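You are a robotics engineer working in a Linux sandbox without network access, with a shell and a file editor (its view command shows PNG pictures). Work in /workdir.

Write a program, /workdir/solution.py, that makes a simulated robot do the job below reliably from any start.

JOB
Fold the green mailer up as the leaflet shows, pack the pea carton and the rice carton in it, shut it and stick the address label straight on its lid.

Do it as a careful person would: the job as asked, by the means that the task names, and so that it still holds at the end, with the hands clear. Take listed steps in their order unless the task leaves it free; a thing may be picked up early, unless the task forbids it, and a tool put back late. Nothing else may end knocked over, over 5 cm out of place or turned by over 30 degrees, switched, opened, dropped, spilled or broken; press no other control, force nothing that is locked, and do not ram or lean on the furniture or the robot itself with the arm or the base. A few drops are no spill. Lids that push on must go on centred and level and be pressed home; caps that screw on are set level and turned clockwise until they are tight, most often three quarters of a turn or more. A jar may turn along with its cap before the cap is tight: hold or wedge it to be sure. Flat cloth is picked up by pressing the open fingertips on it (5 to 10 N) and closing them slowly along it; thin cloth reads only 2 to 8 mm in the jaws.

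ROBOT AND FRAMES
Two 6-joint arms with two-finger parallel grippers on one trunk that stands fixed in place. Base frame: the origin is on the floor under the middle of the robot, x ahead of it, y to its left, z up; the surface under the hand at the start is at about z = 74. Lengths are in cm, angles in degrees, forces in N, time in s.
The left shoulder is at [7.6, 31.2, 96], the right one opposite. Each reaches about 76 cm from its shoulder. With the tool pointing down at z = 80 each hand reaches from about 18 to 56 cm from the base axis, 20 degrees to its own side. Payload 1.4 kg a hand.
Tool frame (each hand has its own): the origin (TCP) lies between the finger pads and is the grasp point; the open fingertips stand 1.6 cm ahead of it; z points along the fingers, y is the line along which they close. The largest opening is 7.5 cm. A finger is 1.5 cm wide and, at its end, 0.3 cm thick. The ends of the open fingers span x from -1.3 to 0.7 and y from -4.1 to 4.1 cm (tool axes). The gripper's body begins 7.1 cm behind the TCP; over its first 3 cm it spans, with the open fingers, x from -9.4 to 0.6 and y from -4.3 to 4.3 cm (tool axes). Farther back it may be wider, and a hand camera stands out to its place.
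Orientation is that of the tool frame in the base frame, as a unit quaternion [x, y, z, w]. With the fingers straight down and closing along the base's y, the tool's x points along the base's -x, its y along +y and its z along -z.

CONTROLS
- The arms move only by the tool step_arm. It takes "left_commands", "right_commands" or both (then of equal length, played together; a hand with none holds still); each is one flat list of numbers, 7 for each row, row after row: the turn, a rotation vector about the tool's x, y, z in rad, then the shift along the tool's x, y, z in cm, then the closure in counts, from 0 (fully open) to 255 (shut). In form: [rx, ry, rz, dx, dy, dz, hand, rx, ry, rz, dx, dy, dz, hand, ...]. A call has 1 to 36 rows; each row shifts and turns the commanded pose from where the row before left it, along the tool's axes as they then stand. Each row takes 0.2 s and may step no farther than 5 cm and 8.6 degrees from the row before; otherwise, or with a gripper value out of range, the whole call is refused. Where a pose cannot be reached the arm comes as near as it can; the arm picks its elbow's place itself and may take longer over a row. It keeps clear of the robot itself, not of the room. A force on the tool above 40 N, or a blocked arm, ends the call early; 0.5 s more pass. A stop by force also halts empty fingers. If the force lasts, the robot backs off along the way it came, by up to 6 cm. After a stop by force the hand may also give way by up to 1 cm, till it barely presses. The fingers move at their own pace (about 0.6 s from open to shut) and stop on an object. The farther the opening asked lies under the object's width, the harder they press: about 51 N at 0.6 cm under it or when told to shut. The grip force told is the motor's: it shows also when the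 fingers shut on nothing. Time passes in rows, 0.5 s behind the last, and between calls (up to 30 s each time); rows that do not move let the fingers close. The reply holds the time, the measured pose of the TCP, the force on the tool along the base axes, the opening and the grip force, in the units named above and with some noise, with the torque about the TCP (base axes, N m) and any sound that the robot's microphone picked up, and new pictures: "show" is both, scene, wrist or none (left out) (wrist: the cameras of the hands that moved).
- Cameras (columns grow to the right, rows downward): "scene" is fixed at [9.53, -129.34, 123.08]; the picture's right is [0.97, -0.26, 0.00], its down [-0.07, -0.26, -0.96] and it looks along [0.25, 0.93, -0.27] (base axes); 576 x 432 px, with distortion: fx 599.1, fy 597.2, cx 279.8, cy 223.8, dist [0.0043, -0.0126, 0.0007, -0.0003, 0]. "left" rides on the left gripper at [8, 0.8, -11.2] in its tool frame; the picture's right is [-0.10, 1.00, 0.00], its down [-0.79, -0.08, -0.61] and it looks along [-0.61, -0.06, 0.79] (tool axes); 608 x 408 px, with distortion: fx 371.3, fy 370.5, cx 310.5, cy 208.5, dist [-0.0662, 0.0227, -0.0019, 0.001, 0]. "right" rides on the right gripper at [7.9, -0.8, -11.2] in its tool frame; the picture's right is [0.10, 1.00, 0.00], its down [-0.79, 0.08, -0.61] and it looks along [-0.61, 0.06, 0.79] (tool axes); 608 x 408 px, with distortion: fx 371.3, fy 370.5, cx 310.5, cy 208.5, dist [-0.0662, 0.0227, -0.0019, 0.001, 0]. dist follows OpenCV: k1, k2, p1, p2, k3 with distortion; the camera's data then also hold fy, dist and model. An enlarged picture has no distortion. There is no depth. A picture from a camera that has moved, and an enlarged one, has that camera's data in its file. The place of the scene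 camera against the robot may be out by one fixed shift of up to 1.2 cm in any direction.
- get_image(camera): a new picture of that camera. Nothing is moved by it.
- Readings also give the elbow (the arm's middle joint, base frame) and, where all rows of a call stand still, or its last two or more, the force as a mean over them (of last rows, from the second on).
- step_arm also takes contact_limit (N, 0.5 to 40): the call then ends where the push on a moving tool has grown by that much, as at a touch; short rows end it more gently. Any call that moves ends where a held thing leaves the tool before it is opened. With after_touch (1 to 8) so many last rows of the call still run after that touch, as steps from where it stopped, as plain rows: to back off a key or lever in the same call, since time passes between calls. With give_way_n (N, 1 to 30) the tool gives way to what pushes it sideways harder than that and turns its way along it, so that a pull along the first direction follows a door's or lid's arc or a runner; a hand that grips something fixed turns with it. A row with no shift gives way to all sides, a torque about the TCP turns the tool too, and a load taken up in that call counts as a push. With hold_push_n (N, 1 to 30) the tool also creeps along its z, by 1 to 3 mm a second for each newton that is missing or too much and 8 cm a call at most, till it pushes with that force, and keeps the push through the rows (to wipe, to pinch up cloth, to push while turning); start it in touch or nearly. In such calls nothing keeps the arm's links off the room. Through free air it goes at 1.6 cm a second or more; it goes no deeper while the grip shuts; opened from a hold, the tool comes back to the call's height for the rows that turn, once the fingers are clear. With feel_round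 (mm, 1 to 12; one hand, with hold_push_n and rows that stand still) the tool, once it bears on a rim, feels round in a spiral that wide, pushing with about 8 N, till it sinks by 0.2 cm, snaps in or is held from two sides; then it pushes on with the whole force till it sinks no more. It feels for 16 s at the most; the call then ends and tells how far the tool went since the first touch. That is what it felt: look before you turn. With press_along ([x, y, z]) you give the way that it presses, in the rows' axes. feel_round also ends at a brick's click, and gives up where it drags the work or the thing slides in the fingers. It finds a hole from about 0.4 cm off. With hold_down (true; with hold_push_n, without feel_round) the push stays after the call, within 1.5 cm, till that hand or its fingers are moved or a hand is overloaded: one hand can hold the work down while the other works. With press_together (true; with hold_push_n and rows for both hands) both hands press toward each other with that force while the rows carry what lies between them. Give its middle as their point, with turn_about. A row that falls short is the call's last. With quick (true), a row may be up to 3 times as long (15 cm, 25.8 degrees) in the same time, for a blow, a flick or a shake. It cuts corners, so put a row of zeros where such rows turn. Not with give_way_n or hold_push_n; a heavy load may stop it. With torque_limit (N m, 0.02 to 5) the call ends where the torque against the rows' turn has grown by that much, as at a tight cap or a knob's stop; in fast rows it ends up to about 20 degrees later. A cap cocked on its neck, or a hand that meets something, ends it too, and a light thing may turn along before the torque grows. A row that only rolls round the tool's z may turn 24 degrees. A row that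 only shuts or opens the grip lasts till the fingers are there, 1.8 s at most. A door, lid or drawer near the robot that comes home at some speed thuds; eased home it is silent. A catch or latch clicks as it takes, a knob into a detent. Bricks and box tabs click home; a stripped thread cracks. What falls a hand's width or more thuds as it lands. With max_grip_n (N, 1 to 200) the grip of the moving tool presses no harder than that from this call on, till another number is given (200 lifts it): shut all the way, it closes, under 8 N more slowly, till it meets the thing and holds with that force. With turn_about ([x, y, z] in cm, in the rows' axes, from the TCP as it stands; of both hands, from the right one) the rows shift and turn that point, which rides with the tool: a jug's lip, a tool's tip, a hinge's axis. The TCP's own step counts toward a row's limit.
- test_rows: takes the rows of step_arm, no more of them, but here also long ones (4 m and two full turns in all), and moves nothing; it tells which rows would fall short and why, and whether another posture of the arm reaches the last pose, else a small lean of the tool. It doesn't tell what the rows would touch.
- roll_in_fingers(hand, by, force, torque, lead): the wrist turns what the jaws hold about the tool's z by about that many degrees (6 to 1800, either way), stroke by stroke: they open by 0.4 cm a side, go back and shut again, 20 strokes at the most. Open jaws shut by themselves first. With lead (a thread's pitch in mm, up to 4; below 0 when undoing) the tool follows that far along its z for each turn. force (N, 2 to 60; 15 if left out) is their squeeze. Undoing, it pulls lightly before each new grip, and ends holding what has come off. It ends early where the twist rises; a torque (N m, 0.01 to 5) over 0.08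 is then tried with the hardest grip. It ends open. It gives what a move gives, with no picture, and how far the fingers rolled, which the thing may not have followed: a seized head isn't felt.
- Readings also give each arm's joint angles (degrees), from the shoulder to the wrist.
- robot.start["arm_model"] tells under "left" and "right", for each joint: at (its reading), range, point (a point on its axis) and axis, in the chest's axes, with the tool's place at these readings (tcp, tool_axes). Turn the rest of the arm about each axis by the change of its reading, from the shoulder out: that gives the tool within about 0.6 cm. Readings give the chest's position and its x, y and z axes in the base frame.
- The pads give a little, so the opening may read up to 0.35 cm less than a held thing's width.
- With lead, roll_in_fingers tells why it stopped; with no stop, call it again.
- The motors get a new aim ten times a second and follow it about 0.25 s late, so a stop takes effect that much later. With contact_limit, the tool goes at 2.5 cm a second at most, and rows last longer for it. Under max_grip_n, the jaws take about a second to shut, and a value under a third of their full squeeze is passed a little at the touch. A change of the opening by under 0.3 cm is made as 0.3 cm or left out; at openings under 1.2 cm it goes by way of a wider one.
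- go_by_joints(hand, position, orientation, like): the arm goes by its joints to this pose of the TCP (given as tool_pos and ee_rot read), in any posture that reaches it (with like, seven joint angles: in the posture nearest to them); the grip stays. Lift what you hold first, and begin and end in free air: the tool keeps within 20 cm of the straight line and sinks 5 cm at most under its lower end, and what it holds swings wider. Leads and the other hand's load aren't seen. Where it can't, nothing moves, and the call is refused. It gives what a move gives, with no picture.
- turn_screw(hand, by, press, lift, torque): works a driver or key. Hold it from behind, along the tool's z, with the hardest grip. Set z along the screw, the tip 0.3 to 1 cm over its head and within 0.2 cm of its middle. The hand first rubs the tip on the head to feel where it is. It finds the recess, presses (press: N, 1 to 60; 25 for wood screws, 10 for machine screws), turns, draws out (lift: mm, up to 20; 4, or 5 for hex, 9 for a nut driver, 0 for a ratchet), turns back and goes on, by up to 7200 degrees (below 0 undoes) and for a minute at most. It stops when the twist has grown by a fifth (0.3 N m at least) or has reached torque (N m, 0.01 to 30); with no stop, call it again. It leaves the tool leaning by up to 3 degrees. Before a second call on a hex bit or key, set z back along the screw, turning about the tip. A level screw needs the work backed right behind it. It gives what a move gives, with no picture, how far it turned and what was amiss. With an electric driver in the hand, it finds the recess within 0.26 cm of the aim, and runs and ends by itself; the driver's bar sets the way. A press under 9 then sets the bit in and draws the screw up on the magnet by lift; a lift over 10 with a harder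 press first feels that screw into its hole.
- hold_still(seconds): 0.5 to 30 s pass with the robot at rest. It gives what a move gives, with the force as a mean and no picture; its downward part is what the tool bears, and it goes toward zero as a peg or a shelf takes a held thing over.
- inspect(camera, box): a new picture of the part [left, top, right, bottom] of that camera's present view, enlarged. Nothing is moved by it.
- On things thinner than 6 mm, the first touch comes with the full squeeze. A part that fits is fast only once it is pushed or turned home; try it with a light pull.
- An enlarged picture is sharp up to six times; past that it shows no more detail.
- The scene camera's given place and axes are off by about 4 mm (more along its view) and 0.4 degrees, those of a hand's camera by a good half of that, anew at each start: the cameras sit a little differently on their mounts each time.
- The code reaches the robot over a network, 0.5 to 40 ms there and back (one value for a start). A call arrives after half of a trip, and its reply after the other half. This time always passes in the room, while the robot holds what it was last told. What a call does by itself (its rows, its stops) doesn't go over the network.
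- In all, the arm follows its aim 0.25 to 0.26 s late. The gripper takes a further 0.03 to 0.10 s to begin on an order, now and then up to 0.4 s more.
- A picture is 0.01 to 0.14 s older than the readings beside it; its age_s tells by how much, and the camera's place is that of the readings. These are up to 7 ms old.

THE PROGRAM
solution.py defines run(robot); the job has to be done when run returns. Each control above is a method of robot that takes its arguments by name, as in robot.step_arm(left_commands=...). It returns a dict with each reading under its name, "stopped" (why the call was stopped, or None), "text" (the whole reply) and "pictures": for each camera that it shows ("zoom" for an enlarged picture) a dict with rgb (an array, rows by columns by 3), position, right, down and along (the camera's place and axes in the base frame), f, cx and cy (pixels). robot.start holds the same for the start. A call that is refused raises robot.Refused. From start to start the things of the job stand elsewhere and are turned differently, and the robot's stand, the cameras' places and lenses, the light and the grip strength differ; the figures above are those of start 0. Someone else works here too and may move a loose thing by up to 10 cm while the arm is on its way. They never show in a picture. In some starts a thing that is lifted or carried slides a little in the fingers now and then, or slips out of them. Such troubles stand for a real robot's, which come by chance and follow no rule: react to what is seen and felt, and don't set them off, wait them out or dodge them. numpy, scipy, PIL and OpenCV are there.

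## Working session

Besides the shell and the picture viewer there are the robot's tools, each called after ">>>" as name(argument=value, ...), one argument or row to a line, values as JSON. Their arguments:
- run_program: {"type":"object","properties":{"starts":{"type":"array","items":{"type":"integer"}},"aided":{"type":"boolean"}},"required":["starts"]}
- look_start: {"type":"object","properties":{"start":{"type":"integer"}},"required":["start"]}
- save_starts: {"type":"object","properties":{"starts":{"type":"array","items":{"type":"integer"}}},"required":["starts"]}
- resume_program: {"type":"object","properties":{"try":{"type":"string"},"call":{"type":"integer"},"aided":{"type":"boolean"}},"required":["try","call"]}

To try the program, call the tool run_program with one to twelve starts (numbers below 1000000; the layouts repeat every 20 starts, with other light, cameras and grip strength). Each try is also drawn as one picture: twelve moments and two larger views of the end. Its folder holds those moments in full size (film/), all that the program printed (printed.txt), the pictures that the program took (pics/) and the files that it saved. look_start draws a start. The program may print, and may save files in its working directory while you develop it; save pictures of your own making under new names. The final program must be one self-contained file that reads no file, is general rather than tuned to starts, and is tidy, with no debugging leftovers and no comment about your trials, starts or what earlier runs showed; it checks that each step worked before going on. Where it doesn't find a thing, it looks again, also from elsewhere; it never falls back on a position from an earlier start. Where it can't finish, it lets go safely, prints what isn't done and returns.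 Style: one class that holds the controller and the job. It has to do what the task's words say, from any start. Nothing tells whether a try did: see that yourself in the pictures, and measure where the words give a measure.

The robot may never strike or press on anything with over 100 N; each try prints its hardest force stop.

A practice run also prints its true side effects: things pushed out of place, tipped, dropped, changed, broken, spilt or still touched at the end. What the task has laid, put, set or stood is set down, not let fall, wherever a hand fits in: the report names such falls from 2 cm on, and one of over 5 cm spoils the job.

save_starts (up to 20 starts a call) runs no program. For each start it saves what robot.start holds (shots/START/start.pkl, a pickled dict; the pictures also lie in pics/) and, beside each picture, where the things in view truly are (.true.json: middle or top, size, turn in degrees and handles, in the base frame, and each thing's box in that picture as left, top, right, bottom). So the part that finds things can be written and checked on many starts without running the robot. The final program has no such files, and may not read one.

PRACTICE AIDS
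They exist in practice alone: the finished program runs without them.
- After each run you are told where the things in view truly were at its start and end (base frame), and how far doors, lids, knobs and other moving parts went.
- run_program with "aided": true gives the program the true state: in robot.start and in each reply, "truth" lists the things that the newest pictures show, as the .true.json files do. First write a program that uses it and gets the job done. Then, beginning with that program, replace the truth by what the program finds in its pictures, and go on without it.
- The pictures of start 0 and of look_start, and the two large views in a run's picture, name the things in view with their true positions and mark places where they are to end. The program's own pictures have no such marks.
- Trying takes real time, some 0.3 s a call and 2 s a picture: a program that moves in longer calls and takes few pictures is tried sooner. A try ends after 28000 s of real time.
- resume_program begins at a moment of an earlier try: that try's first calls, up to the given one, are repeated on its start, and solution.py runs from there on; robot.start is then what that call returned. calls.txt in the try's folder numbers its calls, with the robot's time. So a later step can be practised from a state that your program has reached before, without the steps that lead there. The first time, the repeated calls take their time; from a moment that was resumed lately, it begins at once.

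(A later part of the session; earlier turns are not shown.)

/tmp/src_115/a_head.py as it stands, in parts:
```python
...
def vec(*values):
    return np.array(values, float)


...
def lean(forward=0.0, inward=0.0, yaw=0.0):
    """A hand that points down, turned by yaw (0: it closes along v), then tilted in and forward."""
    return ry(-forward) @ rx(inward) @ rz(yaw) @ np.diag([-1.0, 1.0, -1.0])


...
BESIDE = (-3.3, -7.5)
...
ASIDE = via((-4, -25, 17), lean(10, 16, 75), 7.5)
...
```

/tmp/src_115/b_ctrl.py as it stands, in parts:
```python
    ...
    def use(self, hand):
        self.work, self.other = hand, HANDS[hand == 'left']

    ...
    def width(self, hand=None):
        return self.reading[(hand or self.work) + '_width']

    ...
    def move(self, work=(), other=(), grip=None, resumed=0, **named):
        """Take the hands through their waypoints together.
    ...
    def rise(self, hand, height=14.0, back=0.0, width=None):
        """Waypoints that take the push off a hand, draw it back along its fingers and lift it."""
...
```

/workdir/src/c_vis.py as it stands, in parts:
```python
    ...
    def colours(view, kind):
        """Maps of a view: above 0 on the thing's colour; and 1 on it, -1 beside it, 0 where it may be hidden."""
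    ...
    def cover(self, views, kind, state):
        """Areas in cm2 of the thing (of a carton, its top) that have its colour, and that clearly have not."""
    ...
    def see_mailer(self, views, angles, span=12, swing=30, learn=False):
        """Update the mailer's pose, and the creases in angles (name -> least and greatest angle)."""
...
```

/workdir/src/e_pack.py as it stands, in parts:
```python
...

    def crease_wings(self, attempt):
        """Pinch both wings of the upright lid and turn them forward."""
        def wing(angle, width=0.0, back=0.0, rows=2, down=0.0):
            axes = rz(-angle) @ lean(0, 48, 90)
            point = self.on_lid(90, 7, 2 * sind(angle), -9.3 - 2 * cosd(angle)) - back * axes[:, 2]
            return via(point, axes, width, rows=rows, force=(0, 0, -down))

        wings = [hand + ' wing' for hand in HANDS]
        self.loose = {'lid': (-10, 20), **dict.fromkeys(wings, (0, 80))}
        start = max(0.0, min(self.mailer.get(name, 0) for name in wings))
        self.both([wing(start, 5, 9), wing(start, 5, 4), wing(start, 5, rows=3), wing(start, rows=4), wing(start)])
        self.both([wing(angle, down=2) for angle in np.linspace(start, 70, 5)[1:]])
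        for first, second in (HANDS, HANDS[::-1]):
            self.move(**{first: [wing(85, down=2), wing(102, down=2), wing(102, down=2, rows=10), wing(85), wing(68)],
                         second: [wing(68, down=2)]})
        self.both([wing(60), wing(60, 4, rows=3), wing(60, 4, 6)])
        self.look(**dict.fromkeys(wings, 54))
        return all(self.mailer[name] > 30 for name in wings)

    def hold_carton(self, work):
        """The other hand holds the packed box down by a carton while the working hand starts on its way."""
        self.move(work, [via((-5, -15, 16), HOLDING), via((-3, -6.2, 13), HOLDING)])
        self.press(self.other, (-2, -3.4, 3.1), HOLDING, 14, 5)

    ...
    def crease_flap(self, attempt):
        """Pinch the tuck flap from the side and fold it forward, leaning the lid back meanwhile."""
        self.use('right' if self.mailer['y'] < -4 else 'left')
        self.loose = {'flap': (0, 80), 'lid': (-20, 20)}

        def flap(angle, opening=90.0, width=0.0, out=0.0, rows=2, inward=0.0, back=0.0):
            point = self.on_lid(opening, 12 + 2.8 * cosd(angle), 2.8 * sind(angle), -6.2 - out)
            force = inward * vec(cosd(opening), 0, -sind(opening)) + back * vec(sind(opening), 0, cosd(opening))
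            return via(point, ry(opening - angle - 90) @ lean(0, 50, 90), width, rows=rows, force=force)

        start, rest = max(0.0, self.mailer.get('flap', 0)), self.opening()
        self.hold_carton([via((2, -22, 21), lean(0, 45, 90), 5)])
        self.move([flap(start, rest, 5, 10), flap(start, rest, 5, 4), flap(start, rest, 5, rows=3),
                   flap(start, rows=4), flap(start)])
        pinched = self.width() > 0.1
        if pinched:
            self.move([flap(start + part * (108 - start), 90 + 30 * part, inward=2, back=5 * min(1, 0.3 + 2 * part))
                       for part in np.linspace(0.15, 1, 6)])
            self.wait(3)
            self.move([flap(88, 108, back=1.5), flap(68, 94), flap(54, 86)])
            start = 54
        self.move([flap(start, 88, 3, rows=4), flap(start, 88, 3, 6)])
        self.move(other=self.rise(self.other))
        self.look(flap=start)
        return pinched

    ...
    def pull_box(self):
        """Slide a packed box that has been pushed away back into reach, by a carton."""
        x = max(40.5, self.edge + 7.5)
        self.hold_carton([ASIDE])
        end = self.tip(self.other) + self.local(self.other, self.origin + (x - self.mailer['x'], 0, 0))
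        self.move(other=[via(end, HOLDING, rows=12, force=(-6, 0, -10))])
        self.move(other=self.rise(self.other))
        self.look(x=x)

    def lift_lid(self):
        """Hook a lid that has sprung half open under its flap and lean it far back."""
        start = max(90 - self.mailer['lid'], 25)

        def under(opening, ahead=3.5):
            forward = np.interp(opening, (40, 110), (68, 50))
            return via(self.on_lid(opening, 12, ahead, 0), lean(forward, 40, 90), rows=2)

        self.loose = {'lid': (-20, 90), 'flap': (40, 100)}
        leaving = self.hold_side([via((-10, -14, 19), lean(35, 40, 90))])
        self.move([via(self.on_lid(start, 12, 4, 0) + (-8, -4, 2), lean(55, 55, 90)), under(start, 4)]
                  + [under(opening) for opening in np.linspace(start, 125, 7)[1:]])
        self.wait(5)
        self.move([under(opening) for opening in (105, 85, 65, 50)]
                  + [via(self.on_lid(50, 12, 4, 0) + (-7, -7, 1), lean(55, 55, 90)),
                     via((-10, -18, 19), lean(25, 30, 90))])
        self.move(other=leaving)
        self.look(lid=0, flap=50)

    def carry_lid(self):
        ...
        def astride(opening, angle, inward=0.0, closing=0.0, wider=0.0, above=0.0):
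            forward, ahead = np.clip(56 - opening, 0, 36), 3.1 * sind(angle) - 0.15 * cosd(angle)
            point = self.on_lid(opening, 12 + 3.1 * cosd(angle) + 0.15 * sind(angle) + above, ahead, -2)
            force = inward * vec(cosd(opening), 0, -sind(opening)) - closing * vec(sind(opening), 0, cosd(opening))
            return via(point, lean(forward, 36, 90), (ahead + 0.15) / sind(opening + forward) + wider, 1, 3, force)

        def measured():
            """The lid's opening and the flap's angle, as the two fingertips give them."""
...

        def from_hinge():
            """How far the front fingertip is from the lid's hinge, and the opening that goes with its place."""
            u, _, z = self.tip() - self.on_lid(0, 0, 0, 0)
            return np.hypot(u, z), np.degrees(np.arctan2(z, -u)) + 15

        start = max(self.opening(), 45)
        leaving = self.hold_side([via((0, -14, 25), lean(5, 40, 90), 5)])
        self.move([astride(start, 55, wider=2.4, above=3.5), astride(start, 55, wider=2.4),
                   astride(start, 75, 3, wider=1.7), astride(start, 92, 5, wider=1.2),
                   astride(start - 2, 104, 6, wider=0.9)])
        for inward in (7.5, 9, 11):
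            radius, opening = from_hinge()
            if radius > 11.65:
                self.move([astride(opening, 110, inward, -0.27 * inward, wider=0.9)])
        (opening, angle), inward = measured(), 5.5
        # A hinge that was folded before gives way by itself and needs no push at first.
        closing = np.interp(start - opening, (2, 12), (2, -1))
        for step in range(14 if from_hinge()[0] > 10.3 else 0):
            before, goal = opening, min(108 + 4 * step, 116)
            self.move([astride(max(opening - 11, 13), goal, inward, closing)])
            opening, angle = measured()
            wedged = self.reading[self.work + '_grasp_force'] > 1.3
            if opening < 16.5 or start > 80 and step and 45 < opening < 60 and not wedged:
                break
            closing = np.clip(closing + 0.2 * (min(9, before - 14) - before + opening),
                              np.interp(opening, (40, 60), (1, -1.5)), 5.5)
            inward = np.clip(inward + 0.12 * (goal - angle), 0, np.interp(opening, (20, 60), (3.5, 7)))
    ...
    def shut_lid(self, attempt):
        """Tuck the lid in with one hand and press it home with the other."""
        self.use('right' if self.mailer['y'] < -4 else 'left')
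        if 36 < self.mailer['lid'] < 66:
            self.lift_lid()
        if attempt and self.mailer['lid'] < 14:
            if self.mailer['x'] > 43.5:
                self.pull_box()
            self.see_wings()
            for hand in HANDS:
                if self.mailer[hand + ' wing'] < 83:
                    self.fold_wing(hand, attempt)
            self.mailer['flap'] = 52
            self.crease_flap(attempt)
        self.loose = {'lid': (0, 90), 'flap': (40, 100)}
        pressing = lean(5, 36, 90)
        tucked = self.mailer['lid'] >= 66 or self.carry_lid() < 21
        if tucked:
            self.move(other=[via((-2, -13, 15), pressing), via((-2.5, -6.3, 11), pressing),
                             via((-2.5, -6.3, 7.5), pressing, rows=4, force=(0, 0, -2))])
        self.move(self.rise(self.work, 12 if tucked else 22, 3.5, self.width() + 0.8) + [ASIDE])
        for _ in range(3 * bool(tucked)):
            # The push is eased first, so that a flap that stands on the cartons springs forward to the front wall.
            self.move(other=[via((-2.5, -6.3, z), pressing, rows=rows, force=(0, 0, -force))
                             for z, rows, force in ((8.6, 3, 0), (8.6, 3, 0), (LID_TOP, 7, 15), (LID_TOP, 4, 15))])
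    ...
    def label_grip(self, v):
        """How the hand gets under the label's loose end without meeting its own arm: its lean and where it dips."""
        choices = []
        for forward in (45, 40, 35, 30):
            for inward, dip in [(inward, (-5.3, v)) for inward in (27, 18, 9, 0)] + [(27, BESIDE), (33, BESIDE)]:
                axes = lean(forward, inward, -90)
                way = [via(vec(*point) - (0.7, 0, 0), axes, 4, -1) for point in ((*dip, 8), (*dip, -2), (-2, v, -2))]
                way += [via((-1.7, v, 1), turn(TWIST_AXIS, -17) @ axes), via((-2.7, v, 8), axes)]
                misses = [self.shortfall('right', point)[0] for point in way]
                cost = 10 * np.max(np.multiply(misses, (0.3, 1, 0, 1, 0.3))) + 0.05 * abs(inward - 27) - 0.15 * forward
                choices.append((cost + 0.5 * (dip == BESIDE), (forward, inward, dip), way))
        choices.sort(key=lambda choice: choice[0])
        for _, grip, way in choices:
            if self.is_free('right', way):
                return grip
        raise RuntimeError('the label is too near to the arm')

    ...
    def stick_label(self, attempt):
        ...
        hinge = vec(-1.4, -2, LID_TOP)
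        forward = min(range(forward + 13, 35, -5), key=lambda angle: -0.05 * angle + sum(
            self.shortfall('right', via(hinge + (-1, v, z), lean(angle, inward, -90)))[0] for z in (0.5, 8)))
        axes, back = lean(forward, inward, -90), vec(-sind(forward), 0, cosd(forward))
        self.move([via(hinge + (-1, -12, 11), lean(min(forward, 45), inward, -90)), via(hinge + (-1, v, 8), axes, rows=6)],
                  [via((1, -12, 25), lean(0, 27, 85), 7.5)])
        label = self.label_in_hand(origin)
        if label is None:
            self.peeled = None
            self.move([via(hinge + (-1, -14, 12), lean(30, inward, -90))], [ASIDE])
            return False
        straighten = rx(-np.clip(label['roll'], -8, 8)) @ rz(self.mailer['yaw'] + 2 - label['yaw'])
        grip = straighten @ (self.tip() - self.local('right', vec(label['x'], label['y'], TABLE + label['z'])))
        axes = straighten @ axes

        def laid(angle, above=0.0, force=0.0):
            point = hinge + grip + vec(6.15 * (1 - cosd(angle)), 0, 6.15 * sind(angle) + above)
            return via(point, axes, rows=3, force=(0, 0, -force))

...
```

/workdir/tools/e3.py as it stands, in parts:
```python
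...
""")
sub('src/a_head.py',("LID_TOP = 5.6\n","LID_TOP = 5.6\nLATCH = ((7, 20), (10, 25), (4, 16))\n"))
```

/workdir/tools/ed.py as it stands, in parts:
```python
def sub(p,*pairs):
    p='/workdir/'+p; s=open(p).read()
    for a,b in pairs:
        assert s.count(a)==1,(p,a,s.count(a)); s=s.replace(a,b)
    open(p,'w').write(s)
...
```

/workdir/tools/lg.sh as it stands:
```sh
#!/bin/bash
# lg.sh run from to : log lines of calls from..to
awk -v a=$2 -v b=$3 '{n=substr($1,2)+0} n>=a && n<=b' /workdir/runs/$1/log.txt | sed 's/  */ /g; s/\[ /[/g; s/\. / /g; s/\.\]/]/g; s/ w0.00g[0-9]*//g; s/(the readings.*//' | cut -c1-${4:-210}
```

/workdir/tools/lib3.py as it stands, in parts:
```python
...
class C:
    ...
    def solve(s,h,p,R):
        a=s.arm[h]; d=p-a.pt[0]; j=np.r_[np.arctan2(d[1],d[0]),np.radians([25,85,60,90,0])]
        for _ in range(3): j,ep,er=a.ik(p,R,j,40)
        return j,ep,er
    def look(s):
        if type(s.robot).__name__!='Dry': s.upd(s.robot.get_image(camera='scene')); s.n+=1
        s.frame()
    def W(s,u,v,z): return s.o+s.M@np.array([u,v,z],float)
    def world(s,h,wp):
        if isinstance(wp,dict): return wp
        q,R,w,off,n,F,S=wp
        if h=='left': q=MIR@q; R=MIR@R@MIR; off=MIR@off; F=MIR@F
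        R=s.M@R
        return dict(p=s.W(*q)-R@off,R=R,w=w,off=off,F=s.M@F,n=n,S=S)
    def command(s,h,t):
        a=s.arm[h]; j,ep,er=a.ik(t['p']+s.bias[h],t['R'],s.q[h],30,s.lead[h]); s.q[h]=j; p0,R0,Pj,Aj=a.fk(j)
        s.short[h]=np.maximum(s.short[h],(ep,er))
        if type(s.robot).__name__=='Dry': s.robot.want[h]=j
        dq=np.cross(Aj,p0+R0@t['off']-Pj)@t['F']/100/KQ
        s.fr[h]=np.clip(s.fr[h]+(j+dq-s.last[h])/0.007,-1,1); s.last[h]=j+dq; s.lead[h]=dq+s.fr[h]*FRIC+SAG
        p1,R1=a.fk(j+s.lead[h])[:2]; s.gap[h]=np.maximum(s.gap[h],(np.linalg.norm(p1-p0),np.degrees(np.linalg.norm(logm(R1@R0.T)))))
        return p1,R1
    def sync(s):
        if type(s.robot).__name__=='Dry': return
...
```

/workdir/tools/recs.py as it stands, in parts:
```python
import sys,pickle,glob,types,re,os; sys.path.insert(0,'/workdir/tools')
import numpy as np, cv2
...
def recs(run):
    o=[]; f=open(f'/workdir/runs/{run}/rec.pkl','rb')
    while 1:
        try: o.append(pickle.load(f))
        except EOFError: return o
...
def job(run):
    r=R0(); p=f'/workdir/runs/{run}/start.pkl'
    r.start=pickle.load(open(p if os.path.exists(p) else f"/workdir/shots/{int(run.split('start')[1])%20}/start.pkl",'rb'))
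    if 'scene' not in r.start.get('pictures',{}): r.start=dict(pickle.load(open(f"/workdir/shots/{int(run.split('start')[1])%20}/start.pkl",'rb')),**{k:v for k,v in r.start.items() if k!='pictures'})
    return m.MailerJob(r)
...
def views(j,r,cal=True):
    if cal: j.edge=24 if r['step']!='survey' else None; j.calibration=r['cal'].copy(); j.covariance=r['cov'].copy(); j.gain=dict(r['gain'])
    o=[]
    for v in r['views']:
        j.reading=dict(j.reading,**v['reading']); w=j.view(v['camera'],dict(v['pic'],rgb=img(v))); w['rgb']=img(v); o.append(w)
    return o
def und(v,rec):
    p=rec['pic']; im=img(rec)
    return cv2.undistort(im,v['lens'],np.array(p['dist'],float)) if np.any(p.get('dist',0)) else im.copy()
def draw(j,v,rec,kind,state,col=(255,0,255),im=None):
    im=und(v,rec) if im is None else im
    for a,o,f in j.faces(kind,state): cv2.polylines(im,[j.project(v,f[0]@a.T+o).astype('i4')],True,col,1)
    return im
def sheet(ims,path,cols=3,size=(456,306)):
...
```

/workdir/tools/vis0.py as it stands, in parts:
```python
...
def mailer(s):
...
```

```bash
cd /workdir; cat > /tmp/e.py <<'E'
import sys; sys.path.insert(0,'/workdir/tools')
from ed import sub
sub('src/e_pack.py',
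(""" + [(27, BESIDE), (33, BESIDE)]:""",""" + [(27, BESIDE)]:"""),
("""        self.move([astride(start, 55, wider=2.4, above=3.5), astride(start, 55, wider=2.4),
                   astride(start, 75, 3, wider=1.7), astride(start, 92, 5, wider=1.2),
                   astride(start - 2, 104, 6, wider=0.9)])
        for inward in (7.5, 9, 11):
            radius, opening = from_hinge()
            if radius > 11.65:
                self.move([astride(opening, 110, inward, -0.27 * inward, wider=0.9)])
        (opening, angle), inward = measured(), 5.5
        # A hinge that was folded before gives way by itself and needs no push at first.
        closing = np.interp(start - opening, (2, 12), (2, -1))
        for step in range(14 if from_hinge()[0] > 10.3 else 0):
""","""        for _ in range(3):
            firm = self.flap_firmness
            self.move([astride(start, 55, wider=2.4, above=3.5), astride(start, 55, wider=2.4),
                       astride(start, 75, 3 * firm, wider=1.7), astride(start, 92, 5 * firm, wider=1.2),
                       astride(start - 2, 104, 6 * firm, wider=0.9)])
            for inward in firm * vec(7.5, 9, 11):
                radius, opening = from_hinge()
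                if radius > 11.65:
                    self.move([astride(opening, 110, inward, -0.27 * inward, wider=0.9)])
            if from_hinge()[0] > 10.3:
                break
            # The finger has slid past the flap's edge, and the flap needs less of a push from now on.
            self.flap_firmness *= 0.6
            self.move(self.rise(self.work, 21, 3.5, self.width() + 0.8))
        else:
            return start
        (opening, angle), inward = measured(), 5.5 * firm
        # A hinge that was folded before gives way by itself and needs no push at first.
        closing = np.interp(start - opening, (2, 12), (2, -1))
        for step in range(14):
"""),
("""        x = max(40.5, self.edge + 7.5)
        self.hold_carton([ASIDE])
""","""        x = max(40.5, self.edge + 7.5)
        self.use('right' if self.mailer['yaw'] < 0 else 'left')
        self.hold_carton([ASIDE])
"""),
('''"""Slide a packed box that has been pushed away back into reach, by a carton."""''','''"""Slide a packed box back into reach, by the carton with which that also turns it straight."""'''),
("""        self.use('right' if self.mailer['y'] < -4 else 'left')
        if 36 < self.mailer['lid'] < 66:
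            self.lift_lid()
""","""        if 36 < self.mailer['lid'] < 66:
            self.lift_lid()
"""),
("""        self.loose = {'lid': (0, 90), 'flap': (40, 100)}
        pressing = lean(5, 36, 90)
""","""        self.use_nearer_hand()
        self.loose = {'lid': (0, 90), 'flap': (40, 100)}
        pressing = lean(5, 36, 90)
"""),
("""        start = max(90 - self.mailer['lid'], 25)
""","""        self.use_nearer_hand()
        start = max(90 - self.mailer['lid'], 25)
"""),
("""        self.use('right' if self.mailer['y'] < -4 else 'left')
        self.loose = {'flap'""","""        self.use_nearer_hand()
        self.loose = {'flap'"""),
("""    def crease_wings(self, attempt):""","""    def use_nearer_hand(self):
        self.use('right' if self.mailer['y'] < -4 else 'left')

    def crease_wings(self, attempt):"""),
("""            self.mailer['flap'] = 52
            self.crease_flap(attempt)
""","""            self.mailer['flap'] = 52
            if self.flap_firmness == 1:
                self.crease_flap(attempt)
"""))
sub('src/a_head.py',("        self.peeled = None\n","        self.peeled = None\n        self.flap_firmness = 1.0\n"))
E
python3 /tmp/e.py; tools/lg.sh 115_start159 150 270 150 | cut -c1-190 | grep -v "park.both\|hold_base"
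```

```text
[153] LOOK True err -0.06 -0.00 -0.4 rfe=85 rbe=89 bw=82 fw=81 b=0 || true fw=81? bw=81? lbe=-15? lfe=-9 lG=3 rbe=87 rfe=87 | 40.3 2.4 1
[153] DONE fold_ears r fw=81? bw=81? lbe=-15? lfe=-9 lG=3 rbe=87 rfe=87 | 40.3 2.4 1
[153] STEP 5 fold_ears l 0 t 290.7 real 687
[157] fold_ears L[3.9 -6.6 2 ] d[0.5 -0 0.4] F[-3 -2 3] a1 >> lbe=145
[160] fold_ears L[-3.6 -6.5 1.6] d[-0.2 0 0 ] F[-1 -2 1] a1 >> lfe=148 lbe=86
[162] fold_ears L[0.2 -13.3 10.2] d[0.3 -0.1 0.2] F[1 2 -3] a0 >> lfe=88
[163] fold_ears L[0.4 -13.3 12.9] d[0.2 -0 0.2] F[0 1 -2] a0 R[-0.8 -4.6 12.8] d[-0 0 0.1] F[-3 -3 -2] a0 
[167] LOOK True err -0.06 -0.08 -0.3 lfe=86 lbe=86 bw=82 fw=82 b=0 || true fw=82? bw=82? lbe=86 lfe=88 lG=3 rbe=87 rfe=87 | 40.3 2.4 1
[167] DONE fold_ears l fw=82? bw=82? lbe=86 lfe=88 lG=3 rbe=87 rfe=87 | 40.3 2.4 1
[167] STEP 6 fold_side l 0 t 342.2 real 775
[172] square_back L[0.2 -22.2 15.1] d[0.2 -0.2 0.1] F[0 -1 0] w5.00g0 a0 >> lG=-2 bw=87
[174] LOOK True err -0.09 0.09 -0.3 b=0 || true fw=82 bw=87 lbe=86? lfe=88 rbe=87 rfe=87 | 40.3 2.4 1
[175] raise_side L[-1.7 -21.2 0.1] d[-0.7 0.3 0.1] F[-2 -6 -1] w5.05g3 a2 
[176] raise_side L[-1.6 -20.3 3.7] d[-0.6 0.1 -0 ] F[1 -6 -1] w5.05g3 a2 >> li=13 lt=13 lw=7
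[177] raise_side L[-0.6 -23.5 5.2] d[0.4 -0 0.2] F[-4 0 2] w5.00g0 a1 >> li=-0 lt=-0 lw=1
[178] raise_side L[-1.6 -21.2 0 ] d[-0.6 0.3 0 ] F[-3 -6 -3] w5.05g3 a2 
[179] raise_side L[-0.9 -17.8 3.9] d[0.1 2.7 0.1] F[1 0 -2] w5.00g0 a5 
[180] raise_side L[-1.1 -19 1.3] d[-0.1 -0 0 ] F[-2 -1 4] w5.00g0 a0 >> lfe=71
[181] raise_side L[-1 -17.3 2.8] d[-0 -0.1 0.1] F[0 0 -3] a0 
[182] raise_side L[-0.7 -19.8 7.4] d[0.3 0 0.3] F[0 1 -3] w5.00g0 a0 
[184] LOOK True err -0.08 0.18 -0.4 b=0 || true fw=82 bw=87 lbe=86? lfe=71 rbe=87 rfe=87 | 40.3 2.4 1
[185] raise_side L[-1.6 -21.1 0.1] d[-0.6 0.4 0.1] F[0 -7 -1] w5.07g4 a2 
[186] raise_side L[-1.3 -17.4 4 ] d[-0.3 3 0.2] F[3 1 -3] w5.00g0 a6 
[187] raise_side L[-1.1 -19 1.4] d[-0.1 -0 0 ] F[0 -2 3] w5.00g0 a1 
[188] raise_side L[-1.1 -17.3 2.7] d[-0.1 -0 0.1] F[2 -2 -3] a0 
[189] raise_side L[-0.7 -19.9 7.3] d[0.3 -0.1 0.2] F[0 1 -3] w5.00g0 a0 
[191] LOOK True err -0.06 0.20 -0.4 b=0 || true fw=82 bw=87 lbe=86 lfe=71 rbe=87 rfe=87 | 40.3 2.4 1
[192] raise_side L[-1.1 -20.8 0 ] d[-0.1 0.7 0 ] F[-1 -6 -2] w5.07g4 a2 
[193] raise_side L[-1.1 -19.8 3.9] d[-0.1 0.6 0.2] F[6 -4 -1] w5.05g2 a1 >> li=12 lt=13 lw=8
[194] raise_side L[-1.1 -19 1.4] d[-0.1 -0.1 0.1] F[1 -1 1] w5.00g0 a1 >> li=-1 lt=6 lw=0
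[195] raise_side L[-1 -17.3 2.8] d[0 -0.1 0.1] F[1 0 -2] a0 
[196] raise_side L[-0.7 -19.9 7.4] d[0.3 -0.1 0.3] F[1 1 -3] w5.00g0 a0 
[198] LOOK True err -0.03 0.25 -0.5 b=0 || true fw=82 bw=87 lbe=86 lfe=71 lt=6 rbe=87 rfe=87 | 40.3 2.4 1
[199] raise_side L[-1.8 -20.9 0.1] d[-0.8 0.6 0.1] F[-4 -10 2] w5.08g4 a2 >> x=40.4
[200] raise_side L[-0.7 -17.7 4 ] d[0.3 2.8 0.2] F[0 -3 0] w5.03g1 a6 >> li=14 lt=29 lw=16
[201] raise_side L[-1 -19 1.3] d[-0 0 -0] F[0 -1 2] w5.00g0 a1 >> lfe=75 li=2 lt=12
[202] raise_side L[-1 -16.5 3.2] d[0 0.7 0.5] F[-1 0 -2] w0.29g7 a2 >> li=13 lt=25
[203] raise_side L[-1.2 -9.8 7.8] d[-0.2 0.3 -0.7] F[-4 -6 -4] w0.28g6 a1 >> lfe=88 li=2 lt=13 lw=85
[205] STOP stopped in row 5 (right hand): the force on the tool passed its limit at 40 N 
[206] move R[-0.7 -5.1 0.4] d[-0.2 -0.5 0.1] F[-3 -3 19] a1 >> y=1.8 lw=60
[207] move L[-0.7 -14.7 12.7] d[0.3 0.2 0.1] F[-1 0 -3] w4.00g0 a0 >> lw=44
[207] raise_side L[-0.7 -14.7 12.7] d[0.3 0.2 0.1] F[-1 0 -3] w4.00g0 a0 
[209] square_front L[-5.8 -13.7 14.1] d[0.2 0.3 0.1] F[2 3 -1] a0 >> fw=86
[210] roll_side L[-1.2 -10 4.9] d[-0.2 0.6 0.3] F[1 -3 0] w3.79g0 a2 >> li=9 lt=25 lw=90 lbe=90
[211] roll_side L[-1.2 -9.1 5.5] d[-0.2 1.5 1.8] F[-8 -5 22] w2.59g1 a2 >> lfe=108 lt=85 lbe=105
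[212] fold_side L[-0.7 -10.5 10.1] d[0.3 0.1 0.1] F[-1 -1 -3] w7.00g0 a0 >> lfe=88 lt=46 lw=51 lbe=86
[213] fold_side L[-0.5 -10.5 12.6] d[0.2 0 -0.1] F[0 0 -2] w7.00g0 a0 R[-0.6 -5 12.2] d[0 -0 -0.4] F[-2 -2 -2] a1 
[219] LOOK True err 0.00 -0.03 -0.2 lw=49 lt=7 li=50 b=0 || true fw=85? bw=85? lbe=86? lfe=88 lw=51 lt=46 li=6 rbe=87 rfe=86 | 40.4 1.8 1
[219] FAILED fold_side l fw=85? bw=85? lbe=86? lfe=88 lw=51 lt=46 li=6 rbe=87 rfe=86 | 40.4 1.8 1
[219] STEP 6 fold_side l 1 t 464.2 real 1015
[224] square_back L[0.1 -22 14.9] d[0.1 -0 -0.1] F[3 -1 0] w5.04g0 a0 
[226] LOOK True err -0.16 -0.13 -0.2 b=0 || true fw=85 bw=88 lbe=86? lfe=88? lw=51? lt=46? li=6 rbe=87 rfe=86 | 40.5 1.8 1
[227] square_front L[-5.8 -13.8 14.4] d[0.2 0.2 0.4] F[0 1 -2] a1 >> yaw=0
[228] roll_side L[-1.1 -10.6 4.7] d[-0.1 -0 0.1] F[0 -6 2] w3.77g1 a0 >> lw=90 lbe=90
[229] roll_side L[-1.4 -10.1 3.2] d[-0.4 0.5 -0.5] F[-2 -4 4] w2.60g2 a2 >> li=45 lt=99
[230] roll_side L[-1.1 -9.6 3.4] d[-0.1 0.4 -0.3] F[3 2 -4] w1.48g45 a1 >> li=82 lt=82
[231] slide_box R[-2.4 -17 15 ] d[0.1 -0 0 ] F[2 1 -1] a0 >> x=41.2 li=110 lt=70
[232] slide_box L[-1.1 -10 3.6] d[-0.1 -0 -0.1] F[2 3 -1] w0.85g50 a0 R[-2.6 -17.1 15 ] d[-0.1 -0.1 -0 ] F[-3 -2 -1] a0 >> x=40.6 y=3.8
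[233] lock_side L[-0.9 -10 3.3] d[0.1 0.8 -0.4] F[-2 -3 9] w1.60g50 a5 heard: click, click >> x=41.3 li=87 lt=93
[234] lock_side L[-0.9 -10.1 3.8] d[0.1 -0.1 0.1] F[2 2 -1] w2.51g0 a0 >> x=40.8 y=4.6
[235] fold_side L[-0.8 -10.5 10.2] d[0.2 0.1 0.2] F[0 1 -3] w7.04g0 a0 
[236] fold_side L[-0.6 -10.4 12.7] d[0.2 0.1 0.1] F[0 0 -2] w7.04g0 a0 R[-2.4 -17 16.7] d[0.1 -0 0.2] F[0 -1 -2] a0 
[240] LOOK True err -0.16 -0.90 0.5 lw=52 lt=103 li=31 b=0 || true fw=88? bw=88? lbe=90 lfe=90 lw=89 lt=90 li=89 rbe=87? rfe=86 | 40.8 4.6 -1
[240] FAILED fold_side l fw=88? bw=88? lbe=90 lfe=90 lw=89 lt=90 li=89 rbe=87? rfe=86 | 40.8 4.6 -1
[240] STEP 6 fold_side l 2 t 521.6 real 1127
[245] square_back L[0.2 -22.1 15 ] d[0.2 -0.1 0 ] F[5 0 1] w4.97g0 a0 
[247] LOOK True err 0.05 0.14 0.5 b=0 || true fw=88 bw=90 lbe=90? lfe=90? lw=89? lt=90? li=89 lG=-3 rbe=86 rfe=86 | 40.8 4.6 -1
[248] square_front L[-5.9 -14 14.2] d[0.1 0 0.2] F[0 2 -4] a0 >> x=41.1 yaw=-2 fw=91
[249] roll_side L[-1.2 -10.5 4.8] d[-0.2 0.1 0.2] F[-1 -7 1] w3.79g1 a1 
[250] roll_side L[-3.5 -10.2 1.9] d[-2.5 0.4 -1.8] F[-3 -2 1] w2.49g0 a6 >> lt=89
[251] roll_side L[-2.9 -9.9 2.3] d[-1.9 0.1 -1.4] F[1 3 -7] w0.87g50 a5 >> li=92
[252] slide_box R[-2.3 -17 15.2] d[0.2 0 0.2] F[1 3 -1] a0 >> x=43.1 tilt=4
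[253] slide_box L[-1.2 -10.2 3.6] d[-0.2 -0.2 -0.1] F[-3 -2 1] w0.87g50 a1 R[-2.4 -17.1 15.1] d[0.1 -0.1 0.1] F[5 2 0] a0 >> y=4.2 yaw=0
[254] lock_side L[-0.7 -9.7 4.1] d[0.3 1.2 0.4] F[-2 -7 15] w1.43g50 a8 >> x=44.0 y=3.4 li=88
[255] lock_side L[-1 -10 3.8] d[-0 -0 0.1] F[3 3 -2] w2.53g0 a1 >> x=41.8 y=4.6 tilt=0
[256] lock_side L[-0.7 -10.1 3.5] d[0.3 0.9 -0.2] F[-3 -3 10] w1.68g50 a6 >> x=42.5 y=3.5 lt=94
[257] lock_side L[-1.1 -10.1 3.8] d[-0.1 -0.1 0.1] F[1 2 -1] w2.49g0 a0 >> x=41.8 y=4.6
[258] lock_side L[-0.7 -10.1 3.5] d[0.3 1 -0.2] F[-2 -2 10] w1.76g50 a6 >> x=42.6 y=3.5
[259] lock_side L[-1 -10.1 3.7] d[-0 -0.1 0 ] F[3 2 -2] w2.46g0 a0 >> x=42.0 y=4.6
[260] fold_side L[-0.8 -10.6 10.2] d[0.2 0 0.2] F[-1 0 -3] w6.97g0 a0 
[261] fold_side L[-0.5 -10.6 12.7] d[0.2 -0 0.1] F[0 0 -2] w6.97g0 a0 R[-2.2 -17.1 16.7] d[0.3 -0 0.1] F[0 0 -2] a0 
[265] LOOK True err -0.04 -0.92 0.1 lw=53 lt=84 li=68 b=0 || true fw=88? bw=90? lbe=90 lfe=90 lw=90 lt=91 li=88 lG=-3 rbe=86? rfe=86 | 42.0 4.6 -1
[265] FAILED fold_side l fw=88? bw=90? lbe=90 lfe=90 lw=90 lt=91 li=88 lG=-3 rbe=86? rfe=86 | 42.0 4.6 -1
[265] STEP 6 fold_side l 3 t 590.9 real 1266
[270] square_back L[0.1 -22.2 15.1] d[0.1 -0.2 0.1] F[6 -1 1] w4.96g0 a0 
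```

```bash
cd /workdir; for r in 140:189 144:187 146:215; do s=${r%:*}; n=${r#*:}; echo == $s; tools/lg.sh 115_start$s $((n-17)) $n 150 | cut -c1-170 | grep -v "park.both\|hold_base"; done; cd tools; cat see.py
```

```text
== 140
[172] LOOK True err 0.04 0.06 -0.2 b=0 || true fw=81 bw=88 lbe=87 lfe=88 lt=9 rbe=86 rfe=87 | 40.1 -2.7 -5
[173] raise_side L[-1.5 -20.8 0.2] d[-0.5 0.7 0.2] F[-2 -8 0] w5.08g3 a1 >> lt=8
[174] raise_side L[-0.6 -17.6 4 ] d[0.4 2.9 0.3] F[3 -2 0] w5.00g1 a5 >> lt=33 li=17 lw=13
[175] raise_side L[-1 -19 1.3] d[-0 0 -0] F[1 0 2] w5.00g0 a0 >> lt=15 li=5
[176] raise_side L[-0.8 -16.6 3 ] d[0.2 0.6 0.3] F[1 0 -3] w0.29g11 a2 >> lt=29 li=14
[177] raise_side L[-1.1 -9.8 7.6] d[-0.1 0.4 -0.9] F[-3 -7 -4] w0.29g11 a1 >> lt=11 li=2 lw=88
[179] raise_side L[-0.9 -14.8 12.7] d[0.1 0.1 0 ] F[2 1 -2] w3.96g0 a0 >> lw=46
[181] square_front L[-5.8 -14 14.2] d[0.2 0 0.2] F[2 1 -2] a0 >> x=40.2 fw=86
[182] roll_side L[-1.2 -10.4 4.8] d[-0.2 0.2 0.2] F[0 -6 0] w3.82g1 a1 >> lt=30 li=12 lw=90 lbe=91
[183] roll_side L[-0.9 -9.9 5 ] d[0.1 0.7 1.3] F[-5 -7 16] w2.59g0 a1 >> lfe=100 lt=80 li=32 lbe=106
[184] fold_side L[-0.9 -10.7 10.1] d[0.1 -0.1 0.1] F[-1 -1 -3] w7.06g0 a1 >> lfe=88 lt=46 li=12 lw=51 lbe=87
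[185] fold_side L[-0.8 -10.7 12.5] d[0.1 -0 -0.1] F[0 0 -3] w7.06g0 a0 R[-0.4 -4.7 12.7] d[0.2 0.1 0.1] F[-4 -3 -2] a1 
[189] LOOK True err 0.13 0.06 -0.3 lw=50 lt=-0 li=61 b=0 || true fw=86? bw=88? lbe=87 lfe=88 lw=51 lt=46 li=12 rbe=86 rfe=87 | 40.2 -2.7 -5
[189] FAILED fold_side l fw=86? bw=88? lbe=87 lfe=88 lw=51 lt=46 li=12 rbe=86 rfe=87 | 40.2 -2.7 -5
[189] STEP 6 fold_side l 1 t 412.4 real 826
== 144
[170] LOOK True err 0.01 -0.17 0.4 b=0 || true fw=81 bw=86 lbe=88 lfe=85 lt=11 rbe=88 rfe=88 | 40.6 -9.8 -5
[171] raise_side L[-1.4 -20.8 0.4] d[-0.4 0.7 0.4] F[-4 -9 2] w5.07g3 a2 
[172] raise_side L[-0.4 -16.5 4.2] d[0.6 4 0.4] F[4 0 -1] w5.03g1 a8 >> li=13 lt=40 lw=19
[173] raise_side L[-1.1 -19 1.2] d[-0.1 -0 -0.1] F[-2 -2 1] w5.00g0 a0 >> li=3 lt=19 lw=11
[174] raise_side L[-1.1 -16.5 2.9] d[-0.1 0.7 0.3] F[1 0 -3] w0.26g11 a2 >> li=10 lt=33
[175] raise_side L[-1.2 -10.1 7.6] d[-0.2 0 -0.9] F[-1 -6 -1] w0.26g10 a1 >> li=0 lt=16 lw=85
[177] raise_side L[-0.9 -14.9 12.8] d[0.1 -0.1 0.1] F[0 1 -4] w4.00g0 a0 >> lw=45
[179] square_front L[-6.1 -14.3 13.9] d[-0.1 -0.3 -0.1] F[0 1 -2] a1 >> fw=85
[180] roll_side L[-0.8 -10.3 5.2] d[0.2 0.3 0.6] F[-2 -8 2] w3.81g1 a2 >> li=7 lt=31 lw=91 lbe=94 lfe=92
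[181] roll_side L[-0.6 -9.9 5.7] d[0.4 0.7 2 ] F[-6 -9 16] w2.55g0 a2 >> li=16 lt=82 lbe=113 lfe=107
[182] fold_side L[-0.7 -10.9 10.1] d[0.3 -0.3 0.1] F[-1 -1 -3] w6.99g0 a1 >> li=6 lt=44 lw=52 lbe=88 lfe=85
[183] fold_side L[-0.5 -11 12.6] d[0.2 -0.1 -0.1] F[2 2 -3] w6.99g0 a0 R[-0.8 -3.8 12.7] d[-0.1 0.4 0.1] F[-1 0 -2] a1 
[187] LOOK True err 0.13 -0.01 -0.2 lw=51 lt=2 li=51 b=0 || true fw=85? bw=86? lbe=88 lfe=85 lw=51 lt=44 li=6 rbe=88 rfe=88 | 40.8 -9.8 -5
[187] FAILED fold_side l fw=85? bw=86? lbe=88 lfe=85 lw=51 lt=44 li=6 rbe=88 rfe=88 | 40.8 -9.8 -5
[187] STEP 6 fold_side l 1 t 418.8 real 859
== 146
[198] raise_side R[-0.8 -20 7.3] d[0.2 -0.2 0.2] F[-1 1 -2] w4.99g0 a1 
[200] LOOK True err -0.04 -0.32 0.3 b=0 || true fw=88 bw=90 lbe=90 lfe=90 lw=90 lt=90 li=90 rbe=85? rfe=86 rt=9 rG=-4 | 41.4 3.3 -2
[201] raise_side R[-1.7 -20.7 0.1] d[-0.7 0.8 0.1] F[-2 -7 0] w5.07g2 a2 
[202] raise_side R[-0.6 -17.6 4.2] d[0.4 2.8 0.4] F[4 -1 -1] w5.03g1 a6 >> ri=13 rw=15 rt=31
[203] raise_side R[-1.2 -19.3 1.1] d[-0.2 -0.3 -0.2] F[1 -1 2] w4.99g0 a0 >> ri=3 rw=9 rt=16
[204] raise_side R[-1 -16.8 3.1] d[-0 0.4 0.4] F[-1 1 -3] w0.27g9 a2 >> ri=12 rt=32
[205] raise_side R[-1.2 -10.1 7.9] d[-0.2 0 -0.5] F[-4 -6 -3] w0.27g9 a1 >> ri=2 rw=82 rt=17
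[207] raise_side R[-0.9 -15 12.9] d[0.1 -0.1 0.2] F[-1 0 -4] w3.98g0 a0 >> rw=43
[208] roll_side R[-1.1 -10.2 5.1] d[-0.1 0.4 0.5] F[0 -4 1] w3.74g1 a2 >> ri=8 rw=90 rt=28 rbe=90
[209] roll_side R[-1.1 -9.7 5.5] d[-0.1 0.9 1.8] F[-6 -5 20] w2.65g1 a2 >> rfe=93 rt=85
[210] fold_side R[-0.9 -10.8 10 ] d[0.1 -0.2 0 ] F[0 0 -2] w6.98g0 a0 >> ri=2 rfe=88 rw=51 rt=45
[211] fold_side L[-0.4 -4.3 12.4] d[0.2 0.2 -0.2] F[-1 0 -3] a1 R[-0.9 -11.1 12.6] d[0 -0.3 -0 ] F[0 1 -1] w6.98g0 a0 
[215] LOOK True err 0.07 0.05 -0.7 rw=48 rt=0 ri=53 b=0 || true fw=88? bw=90? lbe=90 lfe=90 lw=90 lt=90 li=90 rbe=87? rfe=88 rw=51 rt=45 rG=-4 | 41.5 
[215] FAILED fold_side r fw=88? bw=90? lbe=90 lfe=90 lw=90 lt=90 li=90 rbe=87? rfe=88 rw=51 rt=45 rG=-4 | 41.5 3.3 -1
[215] STEP 7 fold_side r 1 t 500.9 real 1067
import sys; sys.path.insert(0,'/workdir/tools')
from recs import *
run=sys.argv[1]; ns=[int(a) for a in sys.argv[2:]]; ims=[]; j=job(run)
for r in recs(run):
    if r['n'] in ns:
        v=views(j,r)
        for w,q in zip(v,r['views']):
            im=und(w,q)
            if r['what']=='thing':
                k=r['kind']; e=j.colours(w,k)[1]; im[e>0]=(im[e>0]*0.7+np.array([0,0,70])).astype('u1'); draw(j,w,None,k,r['guess'],(255,0,0),im)
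                s,d,a=j.fit(v,k,r['guess'],dict(x=3,y=3,yaw=15,z=.1)); draw(j,w,None,k,s,(0,255,0),im); print(r['n'],a,d,j.cover(v,k,s))
            if r['what']=='held':
                k=r['kind']; e=j.colours(w,k)[1]; im[e>0]=(im[e>0]*0.7+np.array([0,0,70])).astype('u1'); draw(j,w,None,k,r['guess'],(255,0,0),im)
                s,d,a=j.fit(v,k,r['guess'],r['free']); draw(j,w,None,k,s,(0,255,0),im); print(r['n'],a,d,j.cover(v,k,s))
            im=(255*(im/255.)**.8).astype('u1'); cv2.putText(im,f"{r['n']} {q['camera']}",(5,25),0,.8,(255,255,0),2); ims.append(im)
sheet(ims,'/tmp/a.jpg',3,(500,340))
```

```bash
cd /workdir/tools; cat > /tmp/h.py <<'E'
import sys; sys.path.insert(0,'/workdir/tools')
from recs import *
run='115_start159'; j=job(run); ims=[]
for r in recs(run):
    if r['what']=='mailer' and r['n'] in (240,265):
        vs=views(j,r); t=r['truth']; j.mailer=dict(r['before']); print({k:round(float(v),1) for k,v in r['before'].items()})
        ok=j.see_mailer(vs,r['angles'],*r['a'],**r['k']); print(ok,{k:round(float(v),1) for k,v in j.mailer.items()})
        tr=dict(r['before'],x=t['x'],y=t['y'],yaw=t['yaw'])
        print(j.cover(vs,'mailer',tr), j.cover(vs,'mailer',j.mailer), j.cover(vs,'mailer',r['before']))
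        for v,q in zip(vs,r['views']):
            im=und(v,q); e=j.colours(v,'mailer')[1]; im[e<0]=(im[e<0]*0.8+np.array([50,0,0])).astype('u1'); im[e==0]=(im[e==0]*0.7+np.array([0,0,70])).astype('u1')
            ims.append(draw(j,v,q,'mailer',tr,(255,255,0),im))
sheet(ims,'/tmp/a.jpg',3,(608,408))
E
python3 /tmp/h.py
```

```text
{'x': 40.3, 'y': 3.7, 'z': 0.1, 'yaw': 0.0, 'base': 0.0, 'front': 90.0, 'back': 90.0, 'left front ear': 90.0, 'right front ear': 84.7, 'left back ear': 90.0, 'right back ear': 88.7, 'left wing': 2.6, 'left wall': 90.0, 'left top': 83.0, 'left inner': 96.0}
True {'x': 40.7, 'y': 3.7, 'z': 0.1, 'yaw': -0.5, 'base': 0.0, 'front': 90.0, 'back': 90.0, 'left front ear': 90.0, 'right front ear': 84.7, 'left back ear': 90.0, 'right back ear': 88.7, 'left wing': 2.6, 'left wall': 52.4, 'left top': 102.6, 'left inner': 30.9}
[1488.21   12.48] [1484.44   39.16] [1448.99   57.99]
{'x': 40.9, 'y': 3.7, 'z': 0.1, 'yaw': 0.0, 'base': 0.0, 'front': 90.0, 'back': 90.0, 'left front ear': 90.0, 'right front ear': 84.7, 'left back ear': 90.0, 'right back ear': 88.7, 'left wing': 2.6, 'left wall': 52.0, 'left top': 40.0, 'left inner': 60.0}
True {'x': 42.0, 'y': 3.7, 'z': 0.1, 'yaw': -0.8, 'base': 0.0, 'front': 90.0, 'back': 90.0, 'left front ear': 90.0, 'right front ear': 84.7, 'left back ear': 90.0, 'right back ear': 88.7, 'left wing': 2.6, 'left wall': 52.9, 'left top': 84.1, 'left inner': 67.3}
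[1464.68   56.05] [1455.29   44.59] [1408.06  150.25]
```

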